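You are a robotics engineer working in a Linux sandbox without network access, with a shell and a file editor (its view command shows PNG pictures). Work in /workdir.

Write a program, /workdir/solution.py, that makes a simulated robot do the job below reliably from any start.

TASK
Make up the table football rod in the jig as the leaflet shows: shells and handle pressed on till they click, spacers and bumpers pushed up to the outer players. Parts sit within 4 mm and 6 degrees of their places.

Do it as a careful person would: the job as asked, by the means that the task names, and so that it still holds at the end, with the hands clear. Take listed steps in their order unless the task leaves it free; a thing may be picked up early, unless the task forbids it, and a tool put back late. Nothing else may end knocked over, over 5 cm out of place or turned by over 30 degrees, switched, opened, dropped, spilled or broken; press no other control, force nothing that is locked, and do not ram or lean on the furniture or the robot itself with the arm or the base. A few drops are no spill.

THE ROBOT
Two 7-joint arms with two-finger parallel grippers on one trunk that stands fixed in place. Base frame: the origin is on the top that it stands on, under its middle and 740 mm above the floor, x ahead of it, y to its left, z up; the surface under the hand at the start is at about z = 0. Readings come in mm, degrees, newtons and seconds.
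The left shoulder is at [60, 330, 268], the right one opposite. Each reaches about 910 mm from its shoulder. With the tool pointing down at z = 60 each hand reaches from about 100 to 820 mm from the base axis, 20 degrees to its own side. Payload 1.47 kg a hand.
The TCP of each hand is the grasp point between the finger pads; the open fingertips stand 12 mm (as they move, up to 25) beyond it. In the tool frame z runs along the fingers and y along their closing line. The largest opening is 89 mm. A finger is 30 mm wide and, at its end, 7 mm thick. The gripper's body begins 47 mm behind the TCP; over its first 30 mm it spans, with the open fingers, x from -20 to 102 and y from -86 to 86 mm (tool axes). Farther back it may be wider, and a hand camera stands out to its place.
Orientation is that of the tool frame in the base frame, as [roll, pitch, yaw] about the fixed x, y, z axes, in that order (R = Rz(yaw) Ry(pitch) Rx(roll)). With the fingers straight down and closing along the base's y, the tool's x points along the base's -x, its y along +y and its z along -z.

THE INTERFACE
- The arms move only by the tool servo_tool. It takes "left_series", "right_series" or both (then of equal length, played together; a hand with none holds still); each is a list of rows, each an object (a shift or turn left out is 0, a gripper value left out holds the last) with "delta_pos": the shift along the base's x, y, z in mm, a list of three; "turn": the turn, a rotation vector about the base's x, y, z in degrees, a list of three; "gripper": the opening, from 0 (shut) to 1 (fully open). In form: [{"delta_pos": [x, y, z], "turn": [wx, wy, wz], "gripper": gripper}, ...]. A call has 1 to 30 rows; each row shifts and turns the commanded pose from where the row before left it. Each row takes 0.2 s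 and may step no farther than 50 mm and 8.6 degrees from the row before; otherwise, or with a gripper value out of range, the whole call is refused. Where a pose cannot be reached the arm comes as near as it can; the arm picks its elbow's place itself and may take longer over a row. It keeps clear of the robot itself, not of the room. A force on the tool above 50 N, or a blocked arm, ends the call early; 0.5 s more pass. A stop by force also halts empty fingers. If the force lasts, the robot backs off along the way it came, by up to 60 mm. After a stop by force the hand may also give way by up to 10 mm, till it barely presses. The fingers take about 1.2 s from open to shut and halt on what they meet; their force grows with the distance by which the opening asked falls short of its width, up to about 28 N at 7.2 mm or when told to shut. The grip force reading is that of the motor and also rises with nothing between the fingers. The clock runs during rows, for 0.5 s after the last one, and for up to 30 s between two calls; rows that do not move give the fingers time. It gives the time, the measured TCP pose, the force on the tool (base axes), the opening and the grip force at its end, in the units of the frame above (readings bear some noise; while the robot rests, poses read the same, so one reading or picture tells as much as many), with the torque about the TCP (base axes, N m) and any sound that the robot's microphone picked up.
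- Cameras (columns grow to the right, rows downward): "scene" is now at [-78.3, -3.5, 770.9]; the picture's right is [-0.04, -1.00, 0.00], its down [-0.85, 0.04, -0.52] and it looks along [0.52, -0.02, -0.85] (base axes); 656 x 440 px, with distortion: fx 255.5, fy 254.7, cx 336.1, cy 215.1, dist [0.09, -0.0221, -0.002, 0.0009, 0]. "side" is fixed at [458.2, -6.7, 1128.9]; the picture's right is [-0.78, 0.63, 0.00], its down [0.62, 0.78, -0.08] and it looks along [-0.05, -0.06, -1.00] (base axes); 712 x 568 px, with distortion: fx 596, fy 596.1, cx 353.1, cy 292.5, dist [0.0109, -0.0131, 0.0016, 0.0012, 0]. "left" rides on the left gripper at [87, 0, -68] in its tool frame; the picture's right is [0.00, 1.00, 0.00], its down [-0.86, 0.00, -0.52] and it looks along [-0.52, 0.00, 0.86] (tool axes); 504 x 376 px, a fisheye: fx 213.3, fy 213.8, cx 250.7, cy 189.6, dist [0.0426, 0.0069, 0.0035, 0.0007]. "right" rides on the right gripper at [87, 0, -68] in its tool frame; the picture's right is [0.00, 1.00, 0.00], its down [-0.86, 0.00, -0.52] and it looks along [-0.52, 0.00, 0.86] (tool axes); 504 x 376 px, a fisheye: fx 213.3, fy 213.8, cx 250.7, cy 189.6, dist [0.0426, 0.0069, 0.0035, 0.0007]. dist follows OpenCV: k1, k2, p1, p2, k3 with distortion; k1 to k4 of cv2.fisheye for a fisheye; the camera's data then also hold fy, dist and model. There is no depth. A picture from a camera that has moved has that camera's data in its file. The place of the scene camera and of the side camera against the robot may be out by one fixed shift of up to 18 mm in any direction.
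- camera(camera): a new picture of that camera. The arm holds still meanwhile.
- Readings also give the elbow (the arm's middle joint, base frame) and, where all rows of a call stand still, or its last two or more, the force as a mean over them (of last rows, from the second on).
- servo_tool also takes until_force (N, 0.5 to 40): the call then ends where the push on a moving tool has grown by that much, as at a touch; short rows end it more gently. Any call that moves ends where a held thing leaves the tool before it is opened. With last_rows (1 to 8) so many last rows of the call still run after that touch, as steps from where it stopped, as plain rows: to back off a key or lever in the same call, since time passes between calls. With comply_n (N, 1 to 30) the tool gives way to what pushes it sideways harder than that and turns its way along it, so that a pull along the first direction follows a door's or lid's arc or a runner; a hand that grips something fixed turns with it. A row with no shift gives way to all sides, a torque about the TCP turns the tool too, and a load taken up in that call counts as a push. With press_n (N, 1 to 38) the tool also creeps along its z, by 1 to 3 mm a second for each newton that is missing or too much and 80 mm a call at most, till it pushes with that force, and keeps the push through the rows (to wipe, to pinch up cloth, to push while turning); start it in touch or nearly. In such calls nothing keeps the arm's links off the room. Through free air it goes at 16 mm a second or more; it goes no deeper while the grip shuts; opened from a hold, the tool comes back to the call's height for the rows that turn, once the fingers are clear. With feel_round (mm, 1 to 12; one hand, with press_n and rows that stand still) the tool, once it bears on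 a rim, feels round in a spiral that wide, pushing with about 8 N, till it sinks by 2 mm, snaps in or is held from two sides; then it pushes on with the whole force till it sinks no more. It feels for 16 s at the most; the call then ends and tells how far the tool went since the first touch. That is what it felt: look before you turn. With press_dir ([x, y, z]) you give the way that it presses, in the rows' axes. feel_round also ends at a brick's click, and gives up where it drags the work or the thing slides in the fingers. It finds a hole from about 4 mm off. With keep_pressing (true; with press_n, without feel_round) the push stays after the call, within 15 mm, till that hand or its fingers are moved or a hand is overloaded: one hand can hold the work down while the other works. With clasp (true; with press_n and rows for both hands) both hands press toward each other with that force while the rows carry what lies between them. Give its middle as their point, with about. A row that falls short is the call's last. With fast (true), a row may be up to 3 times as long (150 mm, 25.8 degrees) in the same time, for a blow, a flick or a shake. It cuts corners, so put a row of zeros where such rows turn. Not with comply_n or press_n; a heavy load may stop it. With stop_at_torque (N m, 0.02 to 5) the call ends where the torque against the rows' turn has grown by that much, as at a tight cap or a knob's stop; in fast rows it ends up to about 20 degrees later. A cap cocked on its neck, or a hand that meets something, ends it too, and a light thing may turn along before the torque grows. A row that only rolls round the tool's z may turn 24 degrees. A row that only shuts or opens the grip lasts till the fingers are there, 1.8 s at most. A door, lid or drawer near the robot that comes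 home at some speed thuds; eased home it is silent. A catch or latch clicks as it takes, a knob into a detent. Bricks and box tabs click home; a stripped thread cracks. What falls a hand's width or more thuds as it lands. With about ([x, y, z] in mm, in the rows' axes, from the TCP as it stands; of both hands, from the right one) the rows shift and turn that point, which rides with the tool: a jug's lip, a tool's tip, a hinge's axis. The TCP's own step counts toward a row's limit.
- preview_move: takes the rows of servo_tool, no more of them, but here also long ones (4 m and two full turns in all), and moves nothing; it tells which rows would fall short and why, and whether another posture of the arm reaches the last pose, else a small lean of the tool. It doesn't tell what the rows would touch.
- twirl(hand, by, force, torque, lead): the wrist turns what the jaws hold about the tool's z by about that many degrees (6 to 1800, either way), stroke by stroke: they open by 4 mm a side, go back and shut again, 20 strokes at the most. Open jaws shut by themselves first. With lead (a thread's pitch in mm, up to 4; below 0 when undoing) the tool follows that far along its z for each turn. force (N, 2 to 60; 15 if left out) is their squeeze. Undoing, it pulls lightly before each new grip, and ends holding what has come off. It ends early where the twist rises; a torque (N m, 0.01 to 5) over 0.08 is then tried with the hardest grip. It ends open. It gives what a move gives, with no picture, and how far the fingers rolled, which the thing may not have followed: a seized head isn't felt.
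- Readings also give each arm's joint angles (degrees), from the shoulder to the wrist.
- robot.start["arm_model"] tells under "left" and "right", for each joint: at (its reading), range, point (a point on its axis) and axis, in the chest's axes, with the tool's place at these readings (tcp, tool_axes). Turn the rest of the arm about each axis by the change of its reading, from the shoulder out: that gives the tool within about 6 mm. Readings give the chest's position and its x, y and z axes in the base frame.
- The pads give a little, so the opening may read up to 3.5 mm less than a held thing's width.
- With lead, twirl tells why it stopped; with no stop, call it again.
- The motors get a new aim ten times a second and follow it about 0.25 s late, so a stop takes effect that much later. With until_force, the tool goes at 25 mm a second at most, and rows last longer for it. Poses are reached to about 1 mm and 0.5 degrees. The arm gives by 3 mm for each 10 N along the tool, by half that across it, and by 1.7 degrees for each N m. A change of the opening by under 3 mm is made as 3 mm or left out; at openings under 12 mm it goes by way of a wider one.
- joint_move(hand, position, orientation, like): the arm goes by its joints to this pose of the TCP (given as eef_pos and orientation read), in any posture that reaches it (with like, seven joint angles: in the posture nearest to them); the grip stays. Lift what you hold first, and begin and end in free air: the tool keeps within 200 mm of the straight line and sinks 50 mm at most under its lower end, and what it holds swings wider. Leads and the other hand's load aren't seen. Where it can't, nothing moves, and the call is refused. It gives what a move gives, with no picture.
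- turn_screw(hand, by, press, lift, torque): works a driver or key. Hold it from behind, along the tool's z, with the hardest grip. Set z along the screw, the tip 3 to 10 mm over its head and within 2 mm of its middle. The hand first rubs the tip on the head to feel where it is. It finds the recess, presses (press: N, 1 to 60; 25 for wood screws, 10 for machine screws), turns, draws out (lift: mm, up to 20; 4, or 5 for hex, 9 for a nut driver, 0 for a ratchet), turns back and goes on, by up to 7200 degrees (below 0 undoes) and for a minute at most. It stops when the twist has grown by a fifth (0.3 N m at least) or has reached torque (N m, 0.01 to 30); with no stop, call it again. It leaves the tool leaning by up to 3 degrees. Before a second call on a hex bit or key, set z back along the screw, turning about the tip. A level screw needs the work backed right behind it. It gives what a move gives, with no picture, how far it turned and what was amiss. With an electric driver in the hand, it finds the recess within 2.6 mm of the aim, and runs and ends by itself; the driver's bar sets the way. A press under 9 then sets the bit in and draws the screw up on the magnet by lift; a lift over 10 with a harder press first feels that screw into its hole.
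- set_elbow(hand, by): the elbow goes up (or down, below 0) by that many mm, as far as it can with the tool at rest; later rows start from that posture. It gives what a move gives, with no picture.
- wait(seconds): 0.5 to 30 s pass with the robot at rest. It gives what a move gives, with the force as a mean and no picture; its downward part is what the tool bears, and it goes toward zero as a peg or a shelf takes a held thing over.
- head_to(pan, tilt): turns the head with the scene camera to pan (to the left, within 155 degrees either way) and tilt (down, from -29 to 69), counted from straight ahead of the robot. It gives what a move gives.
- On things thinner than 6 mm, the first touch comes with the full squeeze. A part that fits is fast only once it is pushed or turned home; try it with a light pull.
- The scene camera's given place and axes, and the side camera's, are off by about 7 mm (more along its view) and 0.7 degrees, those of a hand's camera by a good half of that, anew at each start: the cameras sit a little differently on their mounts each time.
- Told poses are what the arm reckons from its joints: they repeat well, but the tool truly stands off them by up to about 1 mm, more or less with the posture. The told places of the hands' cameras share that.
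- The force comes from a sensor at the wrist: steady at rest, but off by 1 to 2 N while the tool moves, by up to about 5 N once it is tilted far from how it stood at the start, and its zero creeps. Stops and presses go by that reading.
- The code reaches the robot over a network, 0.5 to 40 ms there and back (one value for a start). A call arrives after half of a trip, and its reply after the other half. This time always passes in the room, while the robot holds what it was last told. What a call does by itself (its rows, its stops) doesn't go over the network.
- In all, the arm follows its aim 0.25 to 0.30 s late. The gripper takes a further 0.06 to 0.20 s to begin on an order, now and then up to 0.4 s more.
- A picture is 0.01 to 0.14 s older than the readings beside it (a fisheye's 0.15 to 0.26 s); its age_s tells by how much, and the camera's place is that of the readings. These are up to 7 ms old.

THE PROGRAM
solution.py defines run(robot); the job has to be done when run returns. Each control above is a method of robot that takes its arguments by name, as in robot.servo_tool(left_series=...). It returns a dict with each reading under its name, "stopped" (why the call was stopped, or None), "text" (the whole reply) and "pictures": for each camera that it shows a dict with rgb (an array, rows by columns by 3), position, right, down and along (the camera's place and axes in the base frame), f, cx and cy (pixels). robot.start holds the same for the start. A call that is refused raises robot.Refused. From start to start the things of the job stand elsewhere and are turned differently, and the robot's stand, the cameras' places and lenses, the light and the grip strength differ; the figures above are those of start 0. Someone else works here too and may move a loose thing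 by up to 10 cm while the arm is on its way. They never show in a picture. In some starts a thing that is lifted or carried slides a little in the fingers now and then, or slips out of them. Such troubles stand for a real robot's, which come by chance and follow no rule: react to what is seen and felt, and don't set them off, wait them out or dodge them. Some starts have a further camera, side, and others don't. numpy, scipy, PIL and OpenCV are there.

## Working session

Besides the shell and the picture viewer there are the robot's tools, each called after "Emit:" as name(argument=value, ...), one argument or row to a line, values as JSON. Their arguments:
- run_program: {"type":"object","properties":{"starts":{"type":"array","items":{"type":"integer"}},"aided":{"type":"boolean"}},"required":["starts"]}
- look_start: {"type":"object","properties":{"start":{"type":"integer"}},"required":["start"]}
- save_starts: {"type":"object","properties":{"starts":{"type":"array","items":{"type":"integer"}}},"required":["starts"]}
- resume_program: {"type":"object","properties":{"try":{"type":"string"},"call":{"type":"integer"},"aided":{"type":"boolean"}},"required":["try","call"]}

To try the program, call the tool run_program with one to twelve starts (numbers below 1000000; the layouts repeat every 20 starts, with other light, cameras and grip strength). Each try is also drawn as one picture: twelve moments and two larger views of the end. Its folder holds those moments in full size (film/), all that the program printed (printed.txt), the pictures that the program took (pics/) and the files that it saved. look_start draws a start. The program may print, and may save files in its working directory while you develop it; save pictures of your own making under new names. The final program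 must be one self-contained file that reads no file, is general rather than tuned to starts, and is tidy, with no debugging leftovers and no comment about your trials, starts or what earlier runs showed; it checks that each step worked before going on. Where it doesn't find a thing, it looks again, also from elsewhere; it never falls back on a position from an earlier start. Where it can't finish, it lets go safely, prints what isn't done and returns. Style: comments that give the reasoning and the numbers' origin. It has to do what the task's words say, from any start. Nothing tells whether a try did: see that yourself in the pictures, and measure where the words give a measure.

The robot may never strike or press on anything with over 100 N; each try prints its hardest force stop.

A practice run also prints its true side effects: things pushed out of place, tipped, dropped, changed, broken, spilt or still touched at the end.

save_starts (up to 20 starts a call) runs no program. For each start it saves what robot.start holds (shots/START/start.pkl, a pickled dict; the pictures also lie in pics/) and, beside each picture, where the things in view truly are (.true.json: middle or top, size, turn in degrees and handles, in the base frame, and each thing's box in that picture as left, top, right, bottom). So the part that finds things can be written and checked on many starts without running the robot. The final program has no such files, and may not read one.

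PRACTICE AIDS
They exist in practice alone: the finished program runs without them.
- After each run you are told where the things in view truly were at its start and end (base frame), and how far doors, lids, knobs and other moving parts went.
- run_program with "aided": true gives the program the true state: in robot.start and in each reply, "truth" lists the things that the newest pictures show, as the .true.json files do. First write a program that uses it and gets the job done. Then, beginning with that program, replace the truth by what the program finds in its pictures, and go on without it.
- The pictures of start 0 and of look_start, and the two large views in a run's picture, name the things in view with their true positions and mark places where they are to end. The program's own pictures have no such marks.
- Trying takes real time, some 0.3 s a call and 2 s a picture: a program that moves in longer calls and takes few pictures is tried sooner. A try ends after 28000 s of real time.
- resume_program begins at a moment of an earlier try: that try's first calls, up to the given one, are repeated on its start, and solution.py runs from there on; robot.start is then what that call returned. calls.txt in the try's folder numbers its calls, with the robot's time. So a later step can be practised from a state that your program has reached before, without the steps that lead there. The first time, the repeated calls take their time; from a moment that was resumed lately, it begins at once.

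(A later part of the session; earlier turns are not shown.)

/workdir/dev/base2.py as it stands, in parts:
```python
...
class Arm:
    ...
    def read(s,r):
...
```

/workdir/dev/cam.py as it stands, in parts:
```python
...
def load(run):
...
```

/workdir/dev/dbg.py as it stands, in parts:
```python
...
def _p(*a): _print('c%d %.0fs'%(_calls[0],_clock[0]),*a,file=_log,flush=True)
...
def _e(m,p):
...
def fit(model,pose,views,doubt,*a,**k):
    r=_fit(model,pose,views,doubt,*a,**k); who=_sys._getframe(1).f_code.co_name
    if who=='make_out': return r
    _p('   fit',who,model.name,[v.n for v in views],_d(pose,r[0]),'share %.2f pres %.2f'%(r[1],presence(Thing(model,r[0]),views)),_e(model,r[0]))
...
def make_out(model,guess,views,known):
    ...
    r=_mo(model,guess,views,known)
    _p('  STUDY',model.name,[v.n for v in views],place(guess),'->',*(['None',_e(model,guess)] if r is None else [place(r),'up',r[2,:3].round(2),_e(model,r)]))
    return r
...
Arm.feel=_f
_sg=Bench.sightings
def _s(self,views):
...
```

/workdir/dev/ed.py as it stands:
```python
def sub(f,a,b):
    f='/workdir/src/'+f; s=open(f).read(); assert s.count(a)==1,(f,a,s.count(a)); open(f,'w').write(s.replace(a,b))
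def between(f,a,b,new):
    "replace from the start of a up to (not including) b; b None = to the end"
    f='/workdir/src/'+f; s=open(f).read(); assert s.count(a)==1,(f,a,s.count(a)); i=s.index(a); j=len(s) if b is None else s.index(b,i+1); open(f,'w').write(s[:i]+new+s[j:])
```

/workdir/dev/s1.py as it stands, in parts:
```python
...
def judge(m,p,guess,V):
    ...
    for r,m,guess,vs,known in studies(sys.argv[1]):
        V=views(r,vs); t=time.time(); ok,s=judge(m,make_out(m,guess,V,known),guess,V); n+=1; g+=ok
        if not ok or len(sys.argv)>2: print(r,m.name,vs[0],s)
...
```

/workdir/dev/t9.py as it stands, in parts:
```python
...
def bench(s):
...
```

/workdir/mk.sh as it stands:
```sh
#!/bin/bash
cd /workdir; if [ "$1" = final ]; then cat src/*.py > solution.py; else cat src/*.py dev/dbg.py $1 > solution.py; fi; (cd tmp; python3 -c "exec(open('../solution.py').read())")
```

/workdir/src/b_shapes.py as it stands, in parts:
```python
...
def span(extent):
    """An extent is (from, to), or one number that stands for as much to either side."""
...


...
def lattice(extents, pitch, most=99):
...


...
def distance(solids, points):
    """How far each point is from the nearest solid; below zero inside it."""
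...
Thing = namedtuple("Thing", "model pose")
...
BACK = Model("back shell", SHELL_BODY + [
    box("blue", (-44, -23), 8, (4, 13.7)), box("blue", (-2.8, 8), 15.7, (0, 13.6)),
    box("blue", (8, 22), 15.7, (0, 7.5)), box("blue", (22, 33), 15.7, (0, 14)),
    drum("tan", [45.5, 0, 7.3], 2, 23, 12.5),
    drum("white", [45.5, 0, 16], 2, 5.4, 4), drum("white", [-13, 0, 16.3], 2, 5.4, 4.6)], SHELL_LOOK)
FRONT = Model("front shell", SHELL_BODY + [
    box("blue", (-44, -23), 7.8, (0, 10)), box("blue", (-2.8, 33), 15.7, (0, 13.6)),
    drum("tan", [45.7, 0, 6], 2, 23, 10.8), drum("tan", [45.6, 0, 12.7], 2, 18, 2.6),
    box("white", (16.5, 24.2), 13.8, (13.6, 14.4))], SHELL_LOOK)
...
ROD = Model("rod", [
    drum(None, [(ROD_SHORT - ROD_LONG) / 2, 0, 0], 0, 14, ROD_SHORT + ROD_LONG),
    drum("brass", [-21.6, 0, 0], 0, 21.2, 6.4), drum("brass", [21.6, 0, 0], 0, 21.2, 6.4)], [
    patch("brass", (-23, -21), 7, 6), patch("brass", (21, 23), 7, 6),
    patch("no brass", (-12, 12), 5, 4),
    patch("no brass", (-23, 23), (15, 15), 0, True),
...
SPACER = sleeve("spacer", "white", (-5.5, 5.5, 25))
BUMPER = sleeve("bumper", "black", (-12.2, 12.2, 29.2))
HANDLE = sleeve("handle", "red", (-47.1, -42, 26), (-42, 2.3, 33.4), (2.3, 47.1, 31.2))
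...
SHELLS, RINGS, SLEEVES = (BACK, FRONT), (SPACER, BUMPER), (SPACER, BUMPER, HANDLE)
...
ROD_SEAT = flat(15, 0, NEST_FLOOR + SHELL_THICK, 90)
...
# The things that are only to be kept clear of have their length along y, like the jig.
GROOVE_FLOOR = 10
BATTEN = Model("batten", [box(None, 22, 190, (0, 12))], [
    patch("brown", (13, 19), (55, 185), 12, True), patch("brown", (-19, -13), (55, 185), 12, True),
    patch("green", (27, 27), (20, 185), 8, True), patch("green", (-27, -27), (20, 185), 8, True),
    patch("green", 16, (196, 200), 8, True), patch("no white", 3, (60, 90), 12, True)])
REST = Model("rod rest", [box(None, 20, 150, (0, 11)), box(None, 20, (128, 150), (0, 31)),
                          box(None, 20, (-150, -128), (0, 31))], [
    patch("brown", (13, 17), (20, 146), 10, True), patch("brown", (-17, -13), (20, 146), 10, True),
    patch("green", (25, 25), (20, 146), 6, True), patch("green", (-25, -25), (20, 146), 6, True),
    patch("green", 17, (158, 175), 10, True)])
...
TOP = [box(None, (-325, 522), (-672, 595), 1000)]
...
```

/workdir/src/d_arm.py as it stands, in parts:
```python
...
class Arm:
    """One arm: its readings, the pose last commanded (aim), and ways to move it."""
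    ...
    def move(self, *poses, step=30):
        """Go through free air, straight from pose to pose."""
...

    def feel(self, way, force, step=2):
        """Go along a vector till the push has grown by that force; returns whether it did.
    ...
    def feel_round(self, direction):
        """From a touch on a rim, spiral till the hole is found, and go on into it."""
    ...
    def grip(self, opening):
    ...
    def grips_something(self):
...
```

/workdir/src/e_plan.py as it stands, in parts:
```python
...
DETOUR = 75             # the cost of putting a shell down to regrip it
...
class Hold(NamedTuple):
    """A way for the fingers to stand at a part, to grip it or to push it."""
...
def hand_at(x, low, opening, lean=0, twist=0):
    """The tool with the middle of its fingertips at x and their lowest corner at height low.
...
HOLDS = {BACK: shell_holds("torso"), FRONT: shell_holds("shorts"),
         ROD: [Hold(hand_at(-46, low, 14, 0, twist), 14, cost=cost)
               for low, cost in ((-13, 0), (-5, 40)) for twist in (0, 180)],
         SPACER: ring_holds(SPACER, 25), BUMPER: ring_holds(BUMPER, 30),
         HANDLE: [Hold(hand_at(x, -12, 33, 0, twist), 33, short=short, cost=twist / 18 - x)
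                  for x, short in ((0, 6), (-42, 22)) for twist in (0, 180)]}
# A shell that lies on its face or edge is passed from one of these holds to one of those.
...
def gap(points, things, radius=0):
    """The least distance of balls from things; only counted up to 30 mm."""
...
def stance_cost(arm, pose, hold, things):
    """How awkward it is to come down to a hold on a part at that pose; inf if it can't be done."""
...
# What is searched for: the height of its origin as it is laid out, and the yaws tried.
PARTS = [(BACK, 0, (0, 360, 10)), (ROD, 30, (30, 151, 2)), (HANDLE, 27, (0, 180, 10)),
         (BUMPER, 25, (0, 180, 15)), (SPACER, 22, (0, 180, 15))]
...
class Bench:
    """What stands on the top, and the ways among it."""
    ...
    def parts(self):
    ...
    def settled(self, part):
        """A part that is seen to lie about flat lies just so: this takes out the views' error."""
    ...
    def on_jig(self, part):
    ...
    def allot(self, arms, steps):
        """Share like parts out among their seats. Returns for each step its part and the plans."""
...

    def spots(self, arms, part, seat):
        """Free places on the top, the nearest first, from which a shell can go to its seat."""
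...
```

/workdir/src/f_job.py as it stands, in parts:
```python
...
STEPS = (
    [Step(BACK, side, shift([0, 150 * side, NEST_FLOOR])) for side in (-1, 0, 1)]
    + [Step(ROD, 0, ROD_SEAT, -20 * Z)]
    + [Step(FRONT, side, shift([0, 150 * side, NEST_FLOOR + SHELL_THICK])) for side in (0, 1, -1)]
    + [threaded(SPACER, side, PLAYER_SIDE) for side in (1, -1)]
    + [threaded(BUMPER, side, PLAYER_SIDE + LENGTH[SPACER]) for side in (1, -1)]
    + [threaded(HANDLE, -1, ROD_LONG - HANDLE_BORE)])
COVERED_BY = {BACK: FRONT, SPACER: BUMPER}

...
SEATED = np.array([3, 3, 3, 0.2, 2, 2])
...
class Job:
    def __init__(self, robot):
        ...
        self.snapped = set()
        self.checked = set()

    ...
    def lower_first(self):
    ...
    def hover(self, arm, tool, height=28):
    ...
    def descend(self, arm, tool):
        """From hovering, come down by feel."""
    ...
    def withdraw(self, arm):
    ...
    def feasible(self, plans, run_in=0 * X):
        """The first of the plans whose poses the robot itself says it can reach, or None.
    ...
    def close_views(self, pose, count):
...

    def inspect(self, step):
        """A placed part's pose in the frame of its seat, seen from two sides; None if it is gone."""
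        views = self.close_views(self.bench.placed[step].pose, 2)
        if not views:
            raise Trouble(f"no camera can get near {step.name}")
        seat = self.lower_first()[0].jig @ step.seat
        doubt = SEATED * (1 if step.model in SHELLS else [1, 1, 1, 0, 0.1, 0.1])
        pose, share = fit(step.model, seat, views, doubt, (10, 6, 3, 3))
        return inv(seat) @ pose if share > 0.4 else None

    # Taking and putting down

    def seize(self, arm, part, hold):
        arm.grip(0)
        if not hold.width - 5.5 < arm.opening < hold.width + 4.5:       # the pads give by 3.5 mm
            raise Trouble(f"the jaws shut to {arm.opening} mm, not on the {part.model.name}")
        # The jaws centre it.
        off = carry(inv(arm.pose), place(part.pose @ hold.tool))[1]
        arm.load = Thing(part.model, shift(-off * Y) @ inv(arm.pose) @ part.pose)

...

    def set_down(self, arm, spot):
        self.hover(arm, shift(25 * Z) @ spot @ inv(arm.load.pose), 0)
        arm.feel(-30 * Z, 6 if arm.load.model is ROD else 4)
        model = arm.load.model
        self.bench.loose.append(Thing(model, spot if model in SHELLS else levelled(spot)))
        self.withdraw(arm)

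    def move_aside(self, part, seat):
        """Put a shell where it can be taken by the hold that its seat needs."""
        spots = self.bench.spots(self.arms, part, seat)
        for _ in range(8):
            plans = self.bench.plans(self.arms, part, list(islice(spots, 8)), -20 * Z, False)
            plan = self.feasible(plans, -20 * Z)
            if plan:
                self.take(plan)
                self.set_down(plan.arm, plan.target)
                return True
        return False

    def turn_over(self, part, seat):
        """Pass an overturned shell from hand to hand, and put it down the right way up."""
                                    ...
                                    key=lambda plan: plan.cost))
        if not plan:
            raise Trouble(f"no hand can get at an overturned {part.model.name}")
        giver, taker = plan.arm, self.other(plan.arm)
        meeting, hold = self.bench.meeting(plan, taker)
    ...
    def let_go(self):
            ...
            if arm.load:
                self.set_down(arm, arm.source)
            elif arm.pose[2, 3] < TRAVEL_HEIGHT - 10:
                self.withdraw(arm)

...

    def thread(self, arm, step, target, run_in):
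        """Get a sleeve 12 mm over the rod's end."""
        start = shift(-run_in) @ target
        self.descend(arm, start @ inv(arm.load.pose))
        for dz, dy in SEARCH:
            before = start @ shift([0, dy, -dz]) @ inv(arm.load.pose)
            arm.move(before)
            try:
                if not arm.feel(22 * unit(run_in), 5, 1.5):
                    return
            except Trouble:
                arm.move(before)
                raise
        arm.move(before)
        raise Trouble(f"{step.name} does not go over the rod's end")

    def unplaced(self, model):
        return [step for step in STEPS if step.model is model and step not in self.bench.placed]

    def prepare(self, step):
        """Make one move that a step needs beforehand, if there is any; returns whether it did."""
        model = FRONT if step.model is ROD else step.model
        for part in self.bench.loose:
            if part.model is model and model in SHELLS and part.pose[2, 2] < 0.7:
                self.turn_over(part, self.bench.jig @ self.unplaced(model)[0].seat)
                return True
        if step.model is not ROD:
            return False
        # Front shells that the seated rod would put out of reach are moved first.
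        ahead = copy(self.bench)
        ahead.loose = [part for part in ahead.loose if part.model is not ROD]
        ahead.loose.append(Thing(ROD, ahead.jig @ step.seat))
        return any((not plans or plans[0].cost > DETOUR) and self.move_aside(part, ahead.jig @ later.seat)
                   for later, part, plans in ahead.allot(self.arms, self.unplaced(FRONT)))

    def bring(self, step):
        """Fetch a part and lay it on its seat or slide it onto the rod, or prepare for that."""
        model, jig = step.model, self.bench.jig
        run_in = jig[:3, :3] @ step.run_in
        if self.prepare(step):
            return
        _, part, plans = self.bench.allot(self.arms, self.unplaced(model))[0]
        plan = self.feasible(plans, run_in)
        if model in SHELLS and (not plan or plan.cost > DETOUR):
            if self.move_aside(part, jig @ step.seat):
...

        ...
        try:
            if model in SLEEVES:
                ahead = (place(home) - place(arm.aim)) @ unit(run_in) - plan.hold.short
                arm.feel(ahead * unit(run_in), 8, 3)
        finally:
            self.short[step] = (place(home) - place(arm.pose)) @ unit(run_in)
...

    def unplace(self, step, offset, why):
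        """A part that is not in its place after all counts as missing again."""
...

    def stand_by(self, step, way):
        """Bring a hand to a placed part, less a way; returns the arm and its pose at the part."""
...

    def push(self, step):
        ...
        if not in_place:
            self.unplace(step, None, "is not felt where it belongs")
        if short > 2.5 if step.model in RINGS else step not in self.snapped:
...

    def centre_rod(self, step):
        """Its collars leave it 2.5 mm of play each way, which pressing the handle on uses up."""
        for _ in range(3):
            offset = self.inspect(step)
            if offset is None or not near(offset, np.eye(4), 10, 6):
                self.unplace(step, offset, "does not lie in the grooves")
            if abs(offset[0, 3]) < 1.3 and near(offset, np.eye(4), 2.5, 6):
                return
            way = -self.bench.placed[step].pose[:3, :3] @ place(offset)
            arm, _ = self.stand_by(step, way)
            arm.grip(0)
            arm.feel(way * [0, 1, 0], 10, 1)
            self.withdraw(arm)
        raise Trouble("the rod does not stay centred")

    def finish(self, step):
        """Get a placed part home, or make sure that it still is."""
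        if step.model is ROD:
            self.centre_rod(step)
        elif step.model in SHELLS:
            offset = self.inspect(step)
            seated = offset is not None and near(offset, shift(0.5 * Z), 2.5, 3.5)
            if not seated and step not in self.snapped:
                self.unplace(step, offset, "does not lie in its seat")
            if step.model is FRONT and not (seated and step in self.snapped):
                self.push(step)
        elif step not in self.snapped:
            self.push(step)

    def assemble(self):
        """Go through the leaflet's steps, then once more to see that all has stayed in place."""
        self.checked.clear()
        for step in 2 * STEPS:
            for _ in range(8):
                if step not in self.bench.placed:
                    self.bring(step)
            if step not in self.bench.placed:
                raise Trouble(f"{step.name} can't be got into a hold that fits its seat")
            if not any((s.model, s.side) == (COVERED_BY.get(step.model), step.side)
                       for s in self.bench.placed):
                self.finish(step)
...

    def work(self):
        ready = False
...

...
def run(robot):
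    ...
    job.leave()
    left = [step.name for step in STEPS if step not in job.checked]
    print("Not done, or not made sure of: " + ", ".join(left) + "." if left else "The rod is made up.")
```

```bash
cd /workdir/dev; cat > _e.py <<'EOF'
from ed import *
between('e_plan.py','    def spots(self, arms, part, seat):',None,'''    def berths(self, part, seat):
        """Free places for a round part like the one it was laid out in, nearest to its seat first."""
        holder, poses = REST, [flat(0, 30, ROD_ON_REST, 90)]
        if part.model in SLEEVES:
            holder, z = BATTEN, GROOVE_FLOOR + HOLDS[part.model][0].width / 2
            poses = [flat(0, y, z, yaw) for y in range(-140, 141, 20) for yaw in (90, -90)]
        poses = [self.fixtures[holder].pose @ pose for pose in poses if holder in self.fixtures]
        others = [other for other in self.parts() if other is not part]
        for pose in sorted(poses, key=lambda pose: norm(place(pose) - place(seat))):
            if gap(carry(pose, part.model.skin), others) > 25:
                yield pose

    def spots(self, arms, part, seat):
        """Free places on the top, the nearest first, from which a shell can go to its seat."""
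        things = self.things(but=part)
        ends = [(stance_cost(arm, seat, hold, things), arm, hold)
                for arm, hold in product(arms, HOLDS[part.model]) if hold.final]
        ends = [end for end in ends if end[0] < min(cost for cost, _, _ in ends) + 10]
        things.append(Thing(ROD, self.jig @ ROD_SEAT))
        points = lattice([(190, 560), span(620), (0, 0)], 35)
        points = points[distance(TOP, carry(inv(self.jig), points)) < -100]
        detour = norm(points - place(part.pose), axis=1) + norm(points - place(seat), axis=1) / 2
        for point, yaw in product(points[detour.argsort()], (0, -45, 45, -90, 90)):
            spot = flat(*point, yaw)
            if gap(carry(spot, part.model.skin), things) > 25 and any(
                    stance_cost(arm, spot, hold, things) < cost + 3 for cost, arm, hold in ends):
                yield spot
''')
sub('b_shapes.py','GROOVE_FLOOR = 10\n','GROOVE_FLOOR, ROD_ON_REST = 10, 30\n')
sub('e_plan.py','(ROD, 30, (30, 151, 2))','(ROD, ROD_ON_REST, (30, 151, 2))')
sub('e_plan.py','''         HANDLE: [Hold(hand_at(x, -12, 33, 0, twist), 33, short=short, cost=twist / 18 - x)
                  for x, short in ((0, 6), (-42, 22)) for twist in (0, 180)]}''','''         HANDLE: [Hold(hand_at(x, low, 33, 0, twist), 33, short=short, cost=cost + twist / 18 - x)
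                  for x, short in ((0, 6), (-42, 22))
                  for low, cost in ((-12, 0), (-7, 30)) for twist in (0, 180)]}''')

between('f_job.py','    def inspect(self, step):','    # Taking and putting down','''    def inspect(self, step):
        """A placed shell's or the rod's pose in the frame of its seat; None if it is not seated.

        Two views may show that it is, but it takes a second look from four sides to say no.
        """
        doubt, play, enough = SEATED, 2.5, 0.4
        if step.model is ROD:           # only its collars show, and they are half hidden
            doubt, play, enough = SEATED * [1, 1, 1, 0, 0.1, 0.1], 4.5, 0.25
        for count in (2, 4):
            views = self.close_views(self.bench.placed[step].pose, count)
            if len(views) < 2:
                raise Trouble(f"no camera can get near {step.name}")
            seat = self.lower_first()[0].jig @ step.seat
            pose, share = fit(step.model, seat, views, doubt, (10, 6, 3, 3))
            if share > enough and near(pose, seat, play, 3.5):
                return inv(seat) @ pose
        return None

''')
between('f_job.py','    def set_down(self, arm, spot):','    def turn_over(','''    def set_down(self, arm, spot):
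        self.hover(arm, shift(25 * Z) @ spot @ inv(arm.load.pose), 0)
        arm.feel(-30 * Z, 6 if arm.load.model is ROD else 4)
        self.bench.loose.append(self.bench.settled(Thing(arm.load.model, spot)))
        self.withdraw(arm)

    def move_aside(self, part, seat):
        """Put a part where it can be taken by the hold that its seat needs, if a hand can."""
        spots = (self.bench.spots(self.arms, part, seat) if part.model in SHELLS
                 else self.bench.berths(part, seat))
        for _ in range(8):
            plans = self.bench.plans(self.arms, part, list(islice(spots, 8)), -20 * Z, False)
            plan = self.feasible(plans, -20 * Z)
            if plan:
                self.take(plan)
                self.set_down(plan.arm, plan.target)
                return True
        return False

''')
sub('f_job.py','''        if not plan:
            raise Trouble(f"no hand can get at an overturned''','''        if not plan:
            self.lose(part)
            raise Trouble(f"no hand can get at an overturned''')
sub('f_job.py','''                self.set_down(arm, arm.source)
''','''                self.set_down(arm, arm.source)
                self.lose(self.bench.loose[-1])         # the setback may have come of mistaking it
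''')
between('f_job.py','    def thread(self, arm, step, target, run_in):','    def bring(','''    def thread(self, arm, step, target, run_in):
        """Get a sleeve at least 12 mm over the rod's end.

        Feeling round covers 4 mm; beyond that, the sleeve has most likely slid down in the jaws.
        """
        start, along = shift(-run_in) @ target, unit(run_in)

        def gone():
            return (place(arm.aim @ arm.load.pose) - place(start)) @ along

        self.descend(arm, start @ inv(arm.load.pose))
        for higher in (0, 4, -3, 8):
            arm.move(start @ shift(higher * Z) @ inv(arm.load.pose))
            try:
                if arm.feel(22 * along, 5, 1.5):
                    arm.feel_round(along)
                if gone() > 20 or not arm.feel((22 - gone()) * along, 5, 1.5) and norm(arm.force) < 6:
                    return
            except Trouble:
                if not arm.grips_something():
                    raise
            arm.move(shift(-gone() * along) @ arm.aim, step=5)
        raise Trouble(f"{step.name} does not go over the rod's end")

    def unplaced(self, model):
        return [step for step in STEPS if step.model is model and step not in self.bench.placed]

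    def tidy(self):
        """Lay parts out properly again that have fallen onto the jig or turned over."""
        for part in list(self.bench.loose):
            seat = self.bench.jig @ self.unplaced(part.model)[0].seat
            if part.model in SHELLS and part.pose[2, 2] < 0.7:
                self.turn_over(part, seat)
            elif self.bench.on_jig(part):
                self.move_aside(part, seat)

    def make_way_for_rod(self):
        """Move a front shell that the seated rod would put out of reach; returns whether it did."""
        ahead = copy(self.bench)
        ahead.loose = [part for part in ahead.loose if part.model is not ROD]
        ahead.loose.append(Thing(ROD, ahead.jig @ ROD_SEAT))
        return any((not plans or plans[0].cost > DETOUR) and self.move_aside(part, ahead.jig @ later.seat)
                   for later, part, plans in ahead.allot(self.arms, self.unplaced(FRONT)))

''')
sub('f_job.py','''        if self.prepare(step):
            return''','''        if model is ROD and self.make_way_for_rod():
            return''')
sub('f_job.py','if model in SHELLS and (not plan or plan.cost > DETOUR):','if not plan or (model in SHELLS and plan.cost > DETOUR):')
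sub('f_job.py','''            if model in SLEEVES:
                ahead = (place(home) - place(arm.aim)) @ unit(run_in) - plan.hold.short
                arm.feel(''','''            ahead = (place(home) - place(arm.aim)) @ unit(run_in) - plan.hold.short
            if model in SLEEVES and ahead > 2:
                arm.feel(''')
between('f_job.py','    def unplace(self, step, offset, why):','    def stand_by(','''    def unplace(self, step, why):
        """A part that is not in its place after all counts as missing again, unless it is fast."""
        if not (step in self.snapped or (step.model is ROD and self.snapped)):
            self.hints.append(self.bench.placed.pop(step))
        raise Trouble(f"{step.name} {why}")

''')
sub('f_job.py','self.unplace(step, None, "is not felt','self.unplace(step, "is not felt')
between('f_job.py','    def centre_rod(self, step):','    def work(','''    def centre_rod(self, step):
        """Its collars leave it 2.5 mm of play each way, which pushing sleeves on uses up."""
        for _ in range(4):
            offset = self.inspect(step)
            if offset is None:
                self.unplace(step, "does not lie in the grooves")
            if abs(offset[0, 3]) < 1.3:
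                return
            way = -offset[0, 3] * self.bench.placed[step].pose[:3, 0]
            arm, _ = self.stand_by(step, way)
            arm.grip(0)
            arm.feel(way, 10, 1)
            self.withdraw(arm)
        raise Trouble("the rod does not stay centred")

    def finish(self, step):
        """Get a placed part home, or make sure that it still is, unless another now covers it."""
        if any(later.model is COVERED_BY.get(step.model) and later.side in (0, step.side)
               for later in self.bench.placed):
            return
        if step.model is ROD:
            self.centre_rod(step)
        elif step.model in SHELLS:
            seated = self.inspect(step) is not None
            if not seated and step not in self.snapped:
                self.unplace(step, "does not lie in its seat")
            if step.model is FRONT and not (seated and step in self.snapped):
                self.push(step)
        elif step not in self.snapped:
            self.push(step)

    def assemble(self):
        """Go through the leaflet's steps, then once more to see that all has stayed in place."""
        self.tidy()
        for step in STEPS:
            for _ in range(8):
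                if step not in self.bench.placed:
                    self.done.discard(step)
                    self.bring(step)
            if step not in self.bench.placed:
                raise Trouble(f"{step.name} can't be got into a hold that fits its seat")
            # Until a player is closed round the rod, a setback may have shifted anything in the jig.
            if step not in self.done or not self.snapped:
                self.finish(step)
            self.done.add(step)
        for step in STEPS:
            self.done.discard(step)
            self.finish(step)
            self.done.add(step)

''')
sub('f_job.py','COVERED_BY = {BACK: FRONT, SPACER: BUMPER}','COVERED_BY = {BACK: ROD, SPACER: BUMPER}')
sub('f_job.py','        self.checked = set()','        self.done = set()')
sub('f_job.py','if step not in job.checked]','if step not in job.done]')
s=open('dbg.py').read()
s=s.replace("""*(['None',_e(model,guess)] if r is None else [place(r),'up',r[2,:3].round(2),_e(model,r)]))""","""*(['None',_e(model,guess)] if r is None else [r.model.name[:2],place(r.pose),'up',r.pose[2,:3].round(2),_e(*r)]))""")
s=s.replace("if who=='make_out'","if who=='reading'")
s=s.replace("_sg=Bench.sightings","""_fr=Arm.feel_round
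def _r(self,d):
    p=place(self.pose).copy()
    try: _fr(self,d)
    finally: _p('   round',self.name[0],'went',place(self.pose)-p,'F',self.force,'g',self.opening)
Arm.feel_round=_r
_sg=Bench.sightings""")
open('dbg.py','w').write(s)
s=open('s1.py').read()
s=s.replace("ok,s=judge(m,make_out(m,guess,V,known),guess,V)","o=make_out(m,guess,V,known); ok,s=judge(*(o or (m,None)),guess,V)")
open('s1.py','w').write(s)
EOF
python3 _e.py; cd ..; ./mk.sh; cd dev; timeout 560 python3 s1.py '021_*' | cut -c1-150 | tail
```

```text
021_start36 back shell 286 NONE, 0 from guess true [ 140. -190.   34.] t0
56 of 57 good; 3.8 s each
```

```bash
cd /workdir/dev; python3 -c "
from ed import *
sub('f_job.py',' and norm(arm.force) < 6:',':')"; cd ..; ./mk.sh
```

```text
(no output)
```

Emit:
run_program(
  starts=[21,22,23,25,27,28,29,30,31,32,33,34],
  aided=true,
)

```text
start 21: the program ran to its end; ended at 1110 s after 584 calls; force stops 0; side effects: none; picture: runs/022_start21/film.png
truly, at the start (base frame, mm): player back shell middle [492.0, 222.0, 10.0], turned -104.0 degrees; player back shell middle [415.0, 314.0, 10.0], turned 52.0 degrees; player back shell middle [132.0, 165.0, 10.0], turned -58.0 degrees; steel rod middle [319.0, -124.0, 30.0], turned -2.0 degrees; nylon spacer middle [422.0, 81.0, 22.0], turned 86.0 degrees; rubber bumper middle [418.0, 26.0, 25.0], turned 86.0 degrees; nylon spacer middle [401.0, -193.0, 22.0], turned 86.0 degrees; rubber bumper middle [397.0, -248.0, 25.0], turned 86.0 degrees; player front shell middle [292.0, -335.0, 7.0], turned 97.0 degrees; player front shell middle [479.0, -464.0, 7.0], turned 106.0 degrees; player front shell middle [237.0, -629.0, 7.0], turned 4.0 degrees; rod handle middle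 [409.0, -86.0, 27.0], turned -94.0 degrees; leaflet middle [587.0, -130.0, 133.0], turned -88.0 degrees; grooved batten middle [409.0, -84.0, 6.0], turned -94.0 degrees; rod rest middle [320.0, -121.0, 16.0], turned -92.0 degrees
truly, at the end (base frame, mm): player back shell middle [191.0, -239.0, 34.0], turned -90.0 degrees; player back shell middle [191.0, 59.0, 34.0], turned -90.0 degrees; player back shell middle [191.0, -90.0, 34.0], turned -90.0 degrees; steel rod middle [206.0, -123.0, 38.0], turned -180.0 degrees; nylon spacer middle [205.0, 82.0, 37.0], turned -180.0 degrees; rubber bumper middle [205.0, 101.0, 37.0], turned -180.0 degrees; nylon spacer middle [206.0, -261.0, 37.0], turned 180.0 degrees; rubber bumper middle [206.0, -280.0, 37.0], turned 180.0 degrees; player front shell middle [191.0, 59.0, 45.0], turned -90.0 degrees; player front shell middle [191.0, -239.0, 45.0], turned -90.0 degrees; player front shell middle [190.0, -90.0, 45.0], turned -90.0 degrees; rod handle middle [206.0, -393.0, 38.0], turned 180.0 degrees
Setback: stopped in row 3 (right hand): the held thing left the tool; 
Setback: the left hand fell short of its aim.
The rod is made up.

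start 22: the program ran to its end; ended at 1022 s after 518 calls; force stops 0; side effects: none; picture: runs/022_start22/film.png
truly, at the start (base frame, mm): player back shell middle [287.0, 316.0, 10.0], turned -79.0 degrees; player back shell middle [452.0, 284.0, 10.0], turned 36.0 degrees; player back shell middle [160.0, 237.0, 10.0], turned -100.0 degrees; steel rod middle [331.0, -19.0, 30.0], turned 1.0 degrees; nylon spacer middle [428.0, 123.0, 22.0], turned 90.0 degrees; rubber bumper middle [427.0, 68.0, 25.0], turned 90.0 degrees; nylon spacer middle [427.0, -152.0, 22.0], turned 90.0 degrees; rubber bumper middle [427.0, -207.0, 25.0], turned 90.0 degrees; player front shell middle [419.0, -409.0, 7.0], turned -38.0 degrees; player front shell middle [225.0, -324.0, 7.0], turned 157.0 degrees; player front shell middle [249.0, -593.0, 7.0], turned 84.0 degrees; rod handle middle [427.0, -44.0, 27.0], turned -90.0 degrees; leaflet middle [577.0, -30.0, 133.0], turned -94.0 degrees; rod rest middle [331.0, -17.0, 16.0], turned -89.0 degrees; grooved batten middle [427.0, -42.0, 6.0], turned -90.0 degrees
truly, at the end (base frame, mm): player back shell middle [190.0, 109.0, 34.0], turned -90.0 degrees; player back shell middle [190.0, -189.0, 34.0], turned -90.0 degrees; player back shell middle [190.0, -39.0, 34.0], turned -90.0 degrees; steel rod middle [204.0, -72.0, 38.0], turned 0.0 degrees; nylon spacer middle [204.0, 132.0, 37.0], turned 0.0 degrees; rubber bumper middle [204.0, 151.0, 37.0], turned 0.0 degrees; nylon spacer middle [205.0, -211.0, 37.0], turned 180.0 degrees; rubber bumper middle [205.0, -230.0, 37.0], turned -180.0 degrees; player front shell middle [189.0, 109.0, 45.0], turned -90.0 degrees; player front shell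 middle [190.0, -189.0, 45.0], turned -90.0 degrees; player front shell middle [189.0, -39.0, 45.0], turned -90.0 degrees; rod handle middle [205.0, -342.0, 38.0], turned -180.0 degrees
The rod is made up.

start 23: the program ran to its end; ended at 910 s after 487 calls; force stops 0; side effects: none; picture: runs/022_start23/film.png
truly, at the start (base frame, mm): player back shell middle [495.0, 298.0, 10.0], turned -178.0 degrees; player back shell middle [346.0, 311.0, 10.0], turned 141.0 degrees; player back shell middle [219.0, 237.0, 10.0], turned 119.0 degrees; steel rod middle [385.0, -33.0, 30.0], turned -1.0 degrees; nylon spacer middle [507.0, 163.0, 22.0], turned 80.0 degrees; rubber bumper middle [498.0, 109.0, 25.0], turned 80.0 degrees; nylon spacer middle [461.0, -108.0, 22.0], turned 80.0 degrees; rubber bumper middle [452.0, -162.0, 25.0], turned 80.0 degrees; player front shell middle [337.0, -269.0, 7.0], turned 14.0 degrees; player front shell middle [221.0, -355.0, 7.0], turned 61.0 degrees; player front shell middle [528.0, -372.0, 7.0], turned -171.0 degrees; rod handle middle [479.0, -2.0, 27.0], turned -100.0 degrees; rod rest middle [385.0, -31.0, 16.0], turned -91.0 degrees; grooved batten middle [480.0, 0.0, 6.0], turned -100.0 degrees; leaflet middle [650.0, -1.0, 133.0], turned -89.0 degrees
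truly, at the end (base frame, mm): player back shell middle [240.0, -139.0, 34.0], turned -90.0 degrees; player back shell middle [241.0, 159.0, 34.0], turned -90.0 degrees; player back shell middle [240.0, 11.0, 34.0], turned -90.0 degrees; steel rod middle [255.0, -22.0, 38.0], turned 0.0 degrees; nylon spacer middle [256.0, 182.0, 37.0], turned 180.0 degrees; rubber bumper middle [256.0, 201.0, 37.0], turned 180.0 degrees; nylon spacer middle [255.0, -161.0, 37.0], turned 180.0 degrees; rubber bumper middle [254.0, -180.0, 37.0], turned 179.0 degrees; player front shell middle [240.0, -139.0, 45.0], turned -90.0 degrees; player front shell middle [240.0, 11.0, 45.0], turned -90.0 degrees; player front shell middle [241.0, 159.0, 45.0], turned -90.0 degrees; rod handle middle [254.0, -292.0, 38.0], turned 180.0 degrees
The rod is made up.

start 25: the program ran to its end; ended at 903 s after 482 calls; force stops 0; side effects: none; picture: runs/022_start25/film.png
truly, at the start (base frame, mm): player back shell middle [161.0, 148.0, 10.0], turned -96.0 degrees; player back shell middle [251.0, 360.0, 10.0], turned 51.0 degrees; player back shell middle [290.0, 237.0, 10.0], turned -59.0 degrees; steel rod middle [327.0, -111.0, 30.0], turned 1.0 degrees; nylon spacer middle [391.0, 102.0, 22.0], turned 95.0 degrees; rubber bumper middle [396.0, 47.0, 25.0], turned 95.0 degrees; nylon spacer middle [415.0, -172.0, 22.0], turned 95.0 degrees; rubber bumper middle [420.0, -227.0, 25.0], turned 95.0 degrees; player front shell middle [311.0, -362.0, 7.0], turned -144.0 degrees; player front shell middle [446.0, -503.0, 7.0], turned 146.0 degrees; player front shell middle [223.0, -525.0, 7.0], turned 61.0 degrees; rod handle middle [406.0, -64.0, 27.0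], turned -85.0 degrees; leaflet middle [558.0, -157.0, 133.0], turned -89.0 degrees; grooved batten middle [405.0, -62.0, 6.0], turned -85.0 degrees; rod rest middle [328.0, -109.0, 16.0], turned -89.0 degrees
truly, at the end (base frame, mm): player back shell middle [191.0, -239.0, 34.0], turned -90.0 degrees; player back shell middle [190.0, -89.0, 34.0], turned -90.0 degrees; player back shell middle [190.0, 59.0, 34.0], turned -90.0 degrees; steel rod middle [205.0, -122.0, 38.0], turned 0.0 degrees; nylon spacer middle [205.0, 82.0, 37.0], turned 0.0 degrees; rubber bumper middle [205.0, 101.0, 37.0], turned 0.0 degrees; nylon spacer middle [205.0, -261.0, 37.0], turned -180.0 degrees; rubber bumper middle [205.0, -280.0, 37.0], turned -180.0 degrees; player front shell middle [190.0, -239.0, 45.0], turned -90.0 degrees; player front shell middle [190.0, -89.0, 45.0], turned -90.0 degrees; player front shell middle [189.0, 59.0, 45.0], turned -90.0 degrees; rod handle middle [205.0, -392.0, 38.0], turned -180.0 degrees
The rod is made up.

start 27: the program ran to its end; ended at 978 s after 508 calls; force stops 0; side effects: none; picture: runs/022_start27/film.png
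truly, at the start (base frame, mm): player back shell middle [450.0, 331.0, 10.0], turned -87.0 degrees; player back shell middle [315.0, 190.0, 10.0], turned -89.0 degrees; player back shell middle [194.0, 330.0, 10.0], turned 64.0 degrees; steel rod middle [357.0, -169.0, 30.0], turned 0.0 degrees; nylon spacer middle [420.0, 6.0, 22.0], turned 90.0 degrees; rubber bumper middle [419.0, -49.0, 25.0], turned 90.0 degrees; nylon spacer middle [418.0, -269.0, 22.0], turned 90.0 degrees; rubber bumper middle [418.0, -324.0, 25.0], turned 90.0 degrees; player front shell middle [419.0, -443.0, 7.0], turned -134.0 degrees; player front shell middle [343.0, -643.0, 7.0], turned -142.0 degrees; player front shell middle [292.0, -462.0, 7.0], turned -116.0 degrees; rod handle middle [419.0, -161.0, 27.0], turned -90.0 degrees; grooved batten middle [419.0, -159.0, 6.0], turned -90.0 degrees; rod rest middle [357.0, -167.0, 16.0], turned -90.0 degrees; leaflet middle [610.0, -233.0, 133.0], turned -95.0 degrees
truly, at the end (base frame, mm): player back shell middle [240.0, -239.0, 34.0], turned -90.0 degrees; player back shell middle [240.0, -89.0, 34.0], turned -90.0 degrees; player back shell middle [240.0, 59.0, 34.0], turned -90.0 degrees; steel rod middle [255.0, -122.0, 38.0], turned 180.0 degrees; nylon spacer middle [255.0, 82.0, 37.0], turned 180.0 degrees; rubber bumper middle [255.0, 101.0, 37.0], turned 180.0 degrees; nylon spacer middle [255.0, -261.0, 37.0], turned 180.0 degrees; rubber bumper middle [255.0, -280.0, 37.0], turned 180.0 degrees; player front shell middle [240.0, 59.0, 45.0], turned -90.0 degrees; player front shell middle [240.0, -89.0, 45.0], turned -90.0 degrees; player front shell middle [240.0, -239.0, 45.0], turned -90.0 degrees; rod handle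 middle [255.0, -392.0, 38.0], turned 180.0 degrees
Setback: the left hand fell short of its aim.
The rod is made up.

start 28: the program ran to its end; ended at 1138 s after 582 calls; force stops 0; side effects: none; picture: runs/022_start28/film.png
truly, at the start (base frame, mm): player back shell middle [504.0, 167.0, 10.0], turned 82.0 degrees; player back shell middle [137.0, 198.0, 10.0], turned 76.0 degrees; player back shell middle [246.0, 196.0, 10.0], turned -3.0 degrees; steel rod middle [311.0, -123.0, 30.0], turned 0.0 degrees; nylon spacer middle [430.0, 17.0, 22.0], turned 91.0 degrees; rubber bumper middle [431.0, -38.0, 25.0], turned 91.0 degrees; nylon spacer middle [436.0, -257.0, 22.0], turned 91.0 degrees; rubber bumper middle [437.0, -312.0, 25.0], turned 91.0 degrees; player front shell middle [238.0, -519.0, 7.0], turned 87.0 degrees; player front shell middle [437.0, -424.0, 7.0], turned -84.0 degrees; player front shell middle [425.0, -559.0, 7.0], turned 78.0 degrees; rod handle middle [433.0, -150.0, 27.0], turned -89.0 degrees; leaflet middle [573.0, -132.0, 133.0], turned -90.0 degrees; grooved batten middle [433.0, -148.0, 6.0], turned -89.0 degrees; rod rest middle [312.0, -120.0, 16.0], turned -90.0 degrees
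truly, at the end (base frame, mm): player back shell middle [190.0, -89.0, 34.0], turned -90.0 degrees; player back shell middle [191.0, -239.0, 34.0], turned -90.0 degrees; player back shell middle [190.0, 59.0, 34.0], turned -90.0 degrees; steel rod middle [205.0, -122.0, 38.0], turned 0.0 degrees; nylon spacer middle [205.0, 82.0, 37.0], turned -180.0 degrees; rubber bumper middle [204.0, 101.0, 37.0], turned 180.0 degrees; nylon spacer middle [206.0, -261.0, 37.0], turned 180.0 degrees; rubber bumper middle [206.0, -280.0, 37.0], turned -180.0 degrees; player front shell middle [190.0, -89.0, 45.0], turned -90.0 degrees; player front shell middle [189.0, 59.0, 45.0], turned -90.0 degrees; player front shell middle [191.0, -239.0, 45.0], turned -90.0 degrees; rod handle middle [206.0, -392.0, 38.0], turned -180.0 degrees
Setback: a back shell does not lie where it did.
Setback: stopped in row 5 (right hand): the held thing left the tool; 
Setback: the left hand fell short of its aim.
The rod is made up.

start 29: the program ran to its end; ended at 944 s after 503 calls; force stops 0; side effects: none; picture: runs/022_start29/film.png
truly, at the start (base frame, mm): player back shell middle [410.0, 282.0, 10.0], turned -102.0 degrees; player back shell middle [427.0, 176.0, 10.0], turned -80.0 degrees; player back shell middle [245.0, 143.0, 10.0], turned 136.0 degrees; steel rod middle [373.0, -172.0, 30.0], turned 0.0 degrees; nylon spacer middle [482.0, 27.0, 22.0], turned 88.0 degrees; rubber bumper middle [480.0, -28.0, 25.0], turned 88.0 degrees; nylon spacer middle [470.0, -248.0, 22.0], turned 88.0 degrees; rubber bumper middle [468.0, -303.0, 25.0], turned 88.0 degrees; player front shell middle [275.0, -535.0, 7.0], turned -117.0 degrees; player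 front shell middle [317.0, -394.0, 7.0], turned 111.0 degrees; player front shell middle [498.0, -636.0, 7.0], turned 60.0 degrees; rod handle middle [475.0, -140.0, 27.0], turned -92.0 degrees; grooved batten middle [475.0, -138.0, 6.0], turned -92.0 degrees; rod rest middle [373.0, -170.0, 16.0], turned -90.0 degrees; leaflet middle [639.0, -227.0, 133.0], turned -95.0 degrees
truly, at the end (base frame, mm): player back shell middle [240.0, -139.0, 34.0], turned -90.0 degrees; player back shell middle [240.0, -289.0, 34.0], turned -90.0 degrees; player back shell middle [240.0, 9.0, 34.0], turned -90.0 degrees; steel rod middle [255.0, -172.0, 38.0], turned 0.0 degrees; nylon spacer middle [255.0, 32.0, 37.0], turned 0.0 degrees; rubber bumper middle [255.0, 51.0, 37.0], turned 0.0 degrees; nylon spacer middle [255.0, -311.0, 37.0], turned 180.0 degrees; rubber bumper middle [254.0, -330.0, 37.0], turned 180.0 degrees; player front shell middle [240.0, -289.0, 45.0], turned -90.0 degrees; player front shell middle [240.0, -139.0, 45.0], turned -90.0 degrees; player front shell middle [240.0, 9.0, 45.0], turned -90.0 degrees; rod handle middle [255.0, -442.0, 38.0], turned 0.0 degrees
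The rod is made up.

start 30: the program ran to its end; ended at 937 s after 491 calls; force stops 0; side effects: none; picture: runs/022_start30/film.png
truly, at the start (base frame, mm): player back shell middle [202.0, 264.0, 10.0], turned 174.0 degrees; player back shell middle [304.0, 252.0, 10.0], turned -147.0 degrees; player back shell middle [498.0, 135.0, 10.0], turned 75.0 degrees; steel rod middle [333.0, -160.0, 30.0], turned 1.0 degrees; nylon spacer middle [399.0, 18.0, 22.0], turned 92.0 degrees; rubber bumper middle [401.0, -37.0, 25.0], turned 92.0 degrees; nylon spacer middle [408.0, -257.0, 22.0], turned 92.0 degrees; rubber bumper middle [410.0, -312.0, 25.0], turned 92.0 degrees; player front shell middle [275.0, -378.0, 7.0], turned 121.0 degrees; player front shell middle [287.0, -508.0, 7.0], turned -83.0 degrees; player front shell middle [255.0, -653.0, 7.0], turned -121.0 degrees; rod handle middle [405.0, -149.0, 27.0], turned -88.0 degrees; leaflet middle [552.0, -156.0, 133.0], turned -92.0 degrees; grooved batten middle [405.0, -147.0, 6.0], turned -88.0 degrees; rod rest middle [334.0, -157.0, 16.0], turned -89.0 degrees
truly, at the end (base frame, mm): player back shell middle [190.0, -239.0, 34.0], turned -90.0 degrees; player back shell middle [190.0, 59.0, 34.0], turned -90.0 degrees; player back shell middle [190.0, -89.0, 34.0], turned -90.0 degrees; steel rod middle [204.0, -122.0, 38.0], turned 0.0 degrees; nylon spacer middle [204.0, 82.0, 37.0], turned -180.0 degrees; rubber bumper middle [204.0, 101.0, 37.0], turned -180.0 degrees; nylon spacer middle [204.0, -261.0, 37.0], turned 180.0 degrees; rubber bumper middle [204.0, -280.0, 37.0], turned 180.0 degrees; player front shell middle [189.0, 59.0, 45.0], turned -90.0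 degrees; player front shell middle [189.0, -239.0, 45.0], turned -90.0 degrees; player front shell middle [189.0, -89.0, 45.0], turned -90.0 degrees; rod handle middle [204.0, -392.0, 38.0], turned 180.0 degrees
The rod is made up.

start 31: the program ran to its end; ended at 1220 s after 607 calls; force stops 0; side effects: none; picture: runs/022_start31/film.png
truly, at the start (base frame, mm): player back shell middle [403.0, 352.0, 10.0], turned 0.0 degrees; player back shell middle [219.0, 186.0, 10.0], turned -36.0 degrees; player back shell middle [477.0, 184.0, 10.0], turned -97.0 degrees; steel rod middle [352.0, -82.0, 30.0], turned -1.0 degrees; nylon spacer middle [448.0, 52.0, 22.0], turned 86.0 degrees; rubber bumper middle [444.0, -3.0, 25.0], turned 86.0 degrees; nylon spacer middle [429.0, -222.0, 22.0], turned 86.0 degrees; rubber bumper middle [425.0, -277.0, 25.0], turned 86.0 degrees; player front shell middle [181.0, -397.0, 7.0], turned 133.0 degrees; player front shell middle [454.0, -506.0, 7.0], turned -89.0 degrees; player front shell middle [437.0, -591.0, 7.0], turned -88.0 degrees; rod handle middle [437.0, -114.0, 27.0], turned -94.0 degrees; leaflet middle [634.0, -234.0, 133.0], turned -96.0 degrees; rod rest middle [353.0, -79.0, 16.0], turned -91.0 degrees; grooved batten middle [437.0, -112.0, 6.0], turned -94.0 degrees
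truly, at the end (base frame, mm): player back shell middle [240.0, 59.0, 34.0], turned -90.0 degrees; player back shell middle [240.0, -89.0, 34.0], turned -90.0 degrees; player back shell middle [240.0, -239.0, 34.0], turned -90.0 degrees; steel rod middle [255.0, -122.0, 38.0], turned -180.0 degrees; nylon spacer middle [254.0, 82.0, 37.0], turned 0.0 degrees; rubber bumper middle [254.0, 101.0, 37.0], turned 180.0 degrees; nylon spacer middle [255.0, -261.0, 37.0], turned -180.0 degrees; rubber bumper middle [255.0, -280.0, 37.0], turned -180.0 degrees; player front shell middle [240.0, -239.0, 45.0], turned -90.0 degrees; player front shell middle [239.0, 59.0, 45.0], turned -90.0 degrees; player front shell middle [240.0, -89.0, 45.0], turned -90.0 degrees; rod handle middle [255.0, -392.0, 38.0], turned 180.0 degrees
Setback: a front shell does not lie where it did.
Setback: the left bumper does not go over the rod's end.
Setback: the right hand fell short of its aim.
The rod is made up.

start 32: the program ran to its end; ended at 968 s after 504 calls; force stops 0; side effects: none; picture: runs/022_start32/film.png
truly, at the start (base frame, mm): player back shell middle [462.0, 406.0, 10.0], turned 145.0 degrees; player back shell middle [185.0, 361.0, 10.0], turned -129.0 degrees; player back shell middle [461.0, 258.0, 10.0], turned 62.0 degrees; steel rod middle [363.0, -15.0, 30.0], turned 2.0 degrees; nylon spacer middle [466.0, 160.0, 22.0], turned 89.0 degrees; rubber bumper middle [465.0, 105.0, 25.0], turned 89.0 degrees; nylon spacer middle [459.0, -115.0, 22.0], turned 89.0 degrees; rubber bumper middle [458.0, -170.0, 25.0], turned 89.0 degrees; player front shell middle [445.0, -309.0, 7.0], turned 79.0 degrees; player front shell middle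 [249.0, -426.0, 7.0], turned 100.0 degrees; player front shell middle [310.0, -285.0, 7.0], turned -60.0 degrees; rod handle middle [462.0, -7.0, 27.0], turned -91.0 degrees; rod rest middle [364.0, -12.0, 16.0], turned -88.0 degrees; grooved batten middle [462.0, -5.0, 6.0], turned -91.0 degrees; leaflet middle [611.0, -29.0, 133.0], turned -93.0 degrees
truly, at the end (base frame, mm): player back shell middle [240.0, 11.0, 34.0], turned -90.0 degrees; player back shell middle [240.0, 159.0, 34.0], turned -90.0 degrees; player back shell middle [241.0, -139.0, 34.0], turned -90.0 degrees; steel rod middle [255.0, -22.0, 38.0], turned 0.0 degrees; nylon spacer middle [254.0, 182.0, 37.0], turned -180.0 degrees; rubber bumper middle [254.0, 201.0, 37.0], turned -180.0 degrees; nylon spacer middle [255.0, -161.0, 37.0], turned -180.0 degrees; rubber bumper middle [255.0, -180.0, 37.0], turned -180.0 degrees; player front shell middle [239.0, 159.0, 45.0], turned -90.0 degrees; player front shell middle [240.0, -139.0, 45.0], turned -90.0 degrees; player front shell middle [240.0, 11.0, 45.0], turned -90.0 degrees; rod handle middle [255.0, -292.0, 38.0], turned -180.0 degrees
The rod is made up.

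start 33: the program ran to its end; ended at 930 s after 479 calls; force stops 0; side effects: none; picture: runs/022_start33/film.png
truly, at the start (base frame, mm): player back shell middle [338.0, 488.0, 10.0], turned -103.0 degrees; player back shell middle [236.0, 391.0, 10.0], turned -73.0 degrees; player back shell middle [351.0, 233.0, 10.0], turned 79.0 degrees; steel rod middle [350.0, -77.0, 30.0], turned -2.0 degrees; nylon spacer middle [439.0, 147.0, 22.0], turned 87.0 degrees; rubber bumper middle [436.0, 92.0, 25.0], turned 87.0 degrees; nylon spacer middle [425.0, -128.0, 22.0], turned 87.0 degrees; rubber bumper middle [423.0, -182.0, 25.0], turned 87.0 degrees; player front shell middle [452.0, -276.0, 7.0], turned 100.0 degrees; player front shell middle [252.0, -453.0, 7.0], turned 94.0 degrees; player front shell middle [416.0, -444.0, 7.0], turned -171.0 degrees; rod handle middle [431.0, -20.0, 27.0], turned -93.0 degrees; leaflet middle [628.0, 10.0, 133.0], turned -98.0 degrees; grooved batten middle [431.0, -18.0, 6.0], turned -93.0 degrees; rod rest middle [350.0, -74.0, 16.0], turned -92.0 degrees
truly, at the end (base frame, mm): player back shell middle [240.0, 11.0, 34.0], turned -90.0 degrees; player back shell middle [240.0, 159.0, 34.0], turned -90.0 degrees; player back shell middle [240.0, -139.0, 34.0], turned -90.0 degrees; steel rod middle [255.0, -22.0, 38.0], turned 0.0 degrees; nylon spacer middle [255.0, 183.0, 37.0], turned 0.0 degrees; rubber bumper middle [255.0, 202.0, 37.0], turned 0.0 degrees; nylon spacer middle [254.0, -161.0, 37.0], turned 180.0 degrees; rubber bumper middle [254.0, -180.0, 37.0], turned 180.0 degrees; player front shell middle [240.0, 159.0, 45.0], turned -90.0 degrees; player front shell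 middle [240.0, -139.0, 45.0], turned -90.0 degrees; player front shell middle [240.0, 11.0, 45.0], turned -90.0 degrees; rod handle middle [254.0, -292.0, 38.0], turned 180.0 degrees
The rod is made up.

start 34: the program ran to its end; ended at 1004 s after 528 calls; force stops 0; side effects: none; picture: runs/022_start34/film.png
truly, at the start (base frame, mm): player back shell middle [184.0, 418.0, 10.0], turned 67.0 degrees; player back shell middle [443.0, 444.0, 10.0], turned 79.0 degrees; player back shell middle [515.0, 296.0, 10.0], turned -86.0 degrees; steel rod middle [371.0, -13.0, 30.0], turned 5.0 degrees; nylon spacer middle [460.0, 122.0, 22.0], turned 90.0 degrees; rubber bumper middle [460.0, 67.0, 25.0], turned 90.0 degrees; nylon spacer middle [462.0, -153.0, 22.0], turned 90.0 degrees; rubber bumper middle [462.0, -208.0, 25.0], turned 90.0 degrees; player front shell middle [330.0, -345.0, 7.0], turned 97.0 degrees; player front shell middle [383.0, -418.0, 7.0], turned -92.0 degrees; player front shell middle [502.0, -454.0, 7.0], turned -2.0 degrees; rod handle middle [461.0, -46.0, 27.0], turned -90.0 degrees; rod rest middle [372.0, -11.0, 16.0], turned -85.0 degrees; leaflet middle [618.0, -29.0, 133.0], turned -94.0 degrees; grooved batten middle [461.0, -43.0, 6.0], turned -90.0 degrees
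truly, at the end (base frame, mm): player back shell middle [240.0, 159.0, 34.0], turned -90.0 degrees; player back shell middle [240.0, 11.0, 34.0], turned -90.0 degrees; player back shell middle [240.0, -139.0, 34.0], turned -90.0 degrees; steel rod middle [255.0, -22.0, 38.0], turned 0.0 degrees; nylon spacer middle [255.0, 182.0, 37.0], turned 180.0 degrees; rubber bumper middle [254.0, 201.0, 37.0], turned 180.0 degrees; nylon spacer middle [255.0, -161.0, 37.0], turned 180.0 degrees; rubber bumper middle [255.0, -180.0, 37.0], turned 180.0 degrees; player front shell middle [240.0, 159.0, 45.0], turned -90.0 degrees; player front shell middle [240.0, -139.0, 45.0], turned -90.0 degrees; player front shell middle [240.0, 11.0, 45.0], turned -90.0 degrees; rod handle middle [255.0, -292.0, 38.0], turned -180.0 degrees
Setback: stopped in row 8 (right hand): the held thing left the tool; 
The rod is made up.
```

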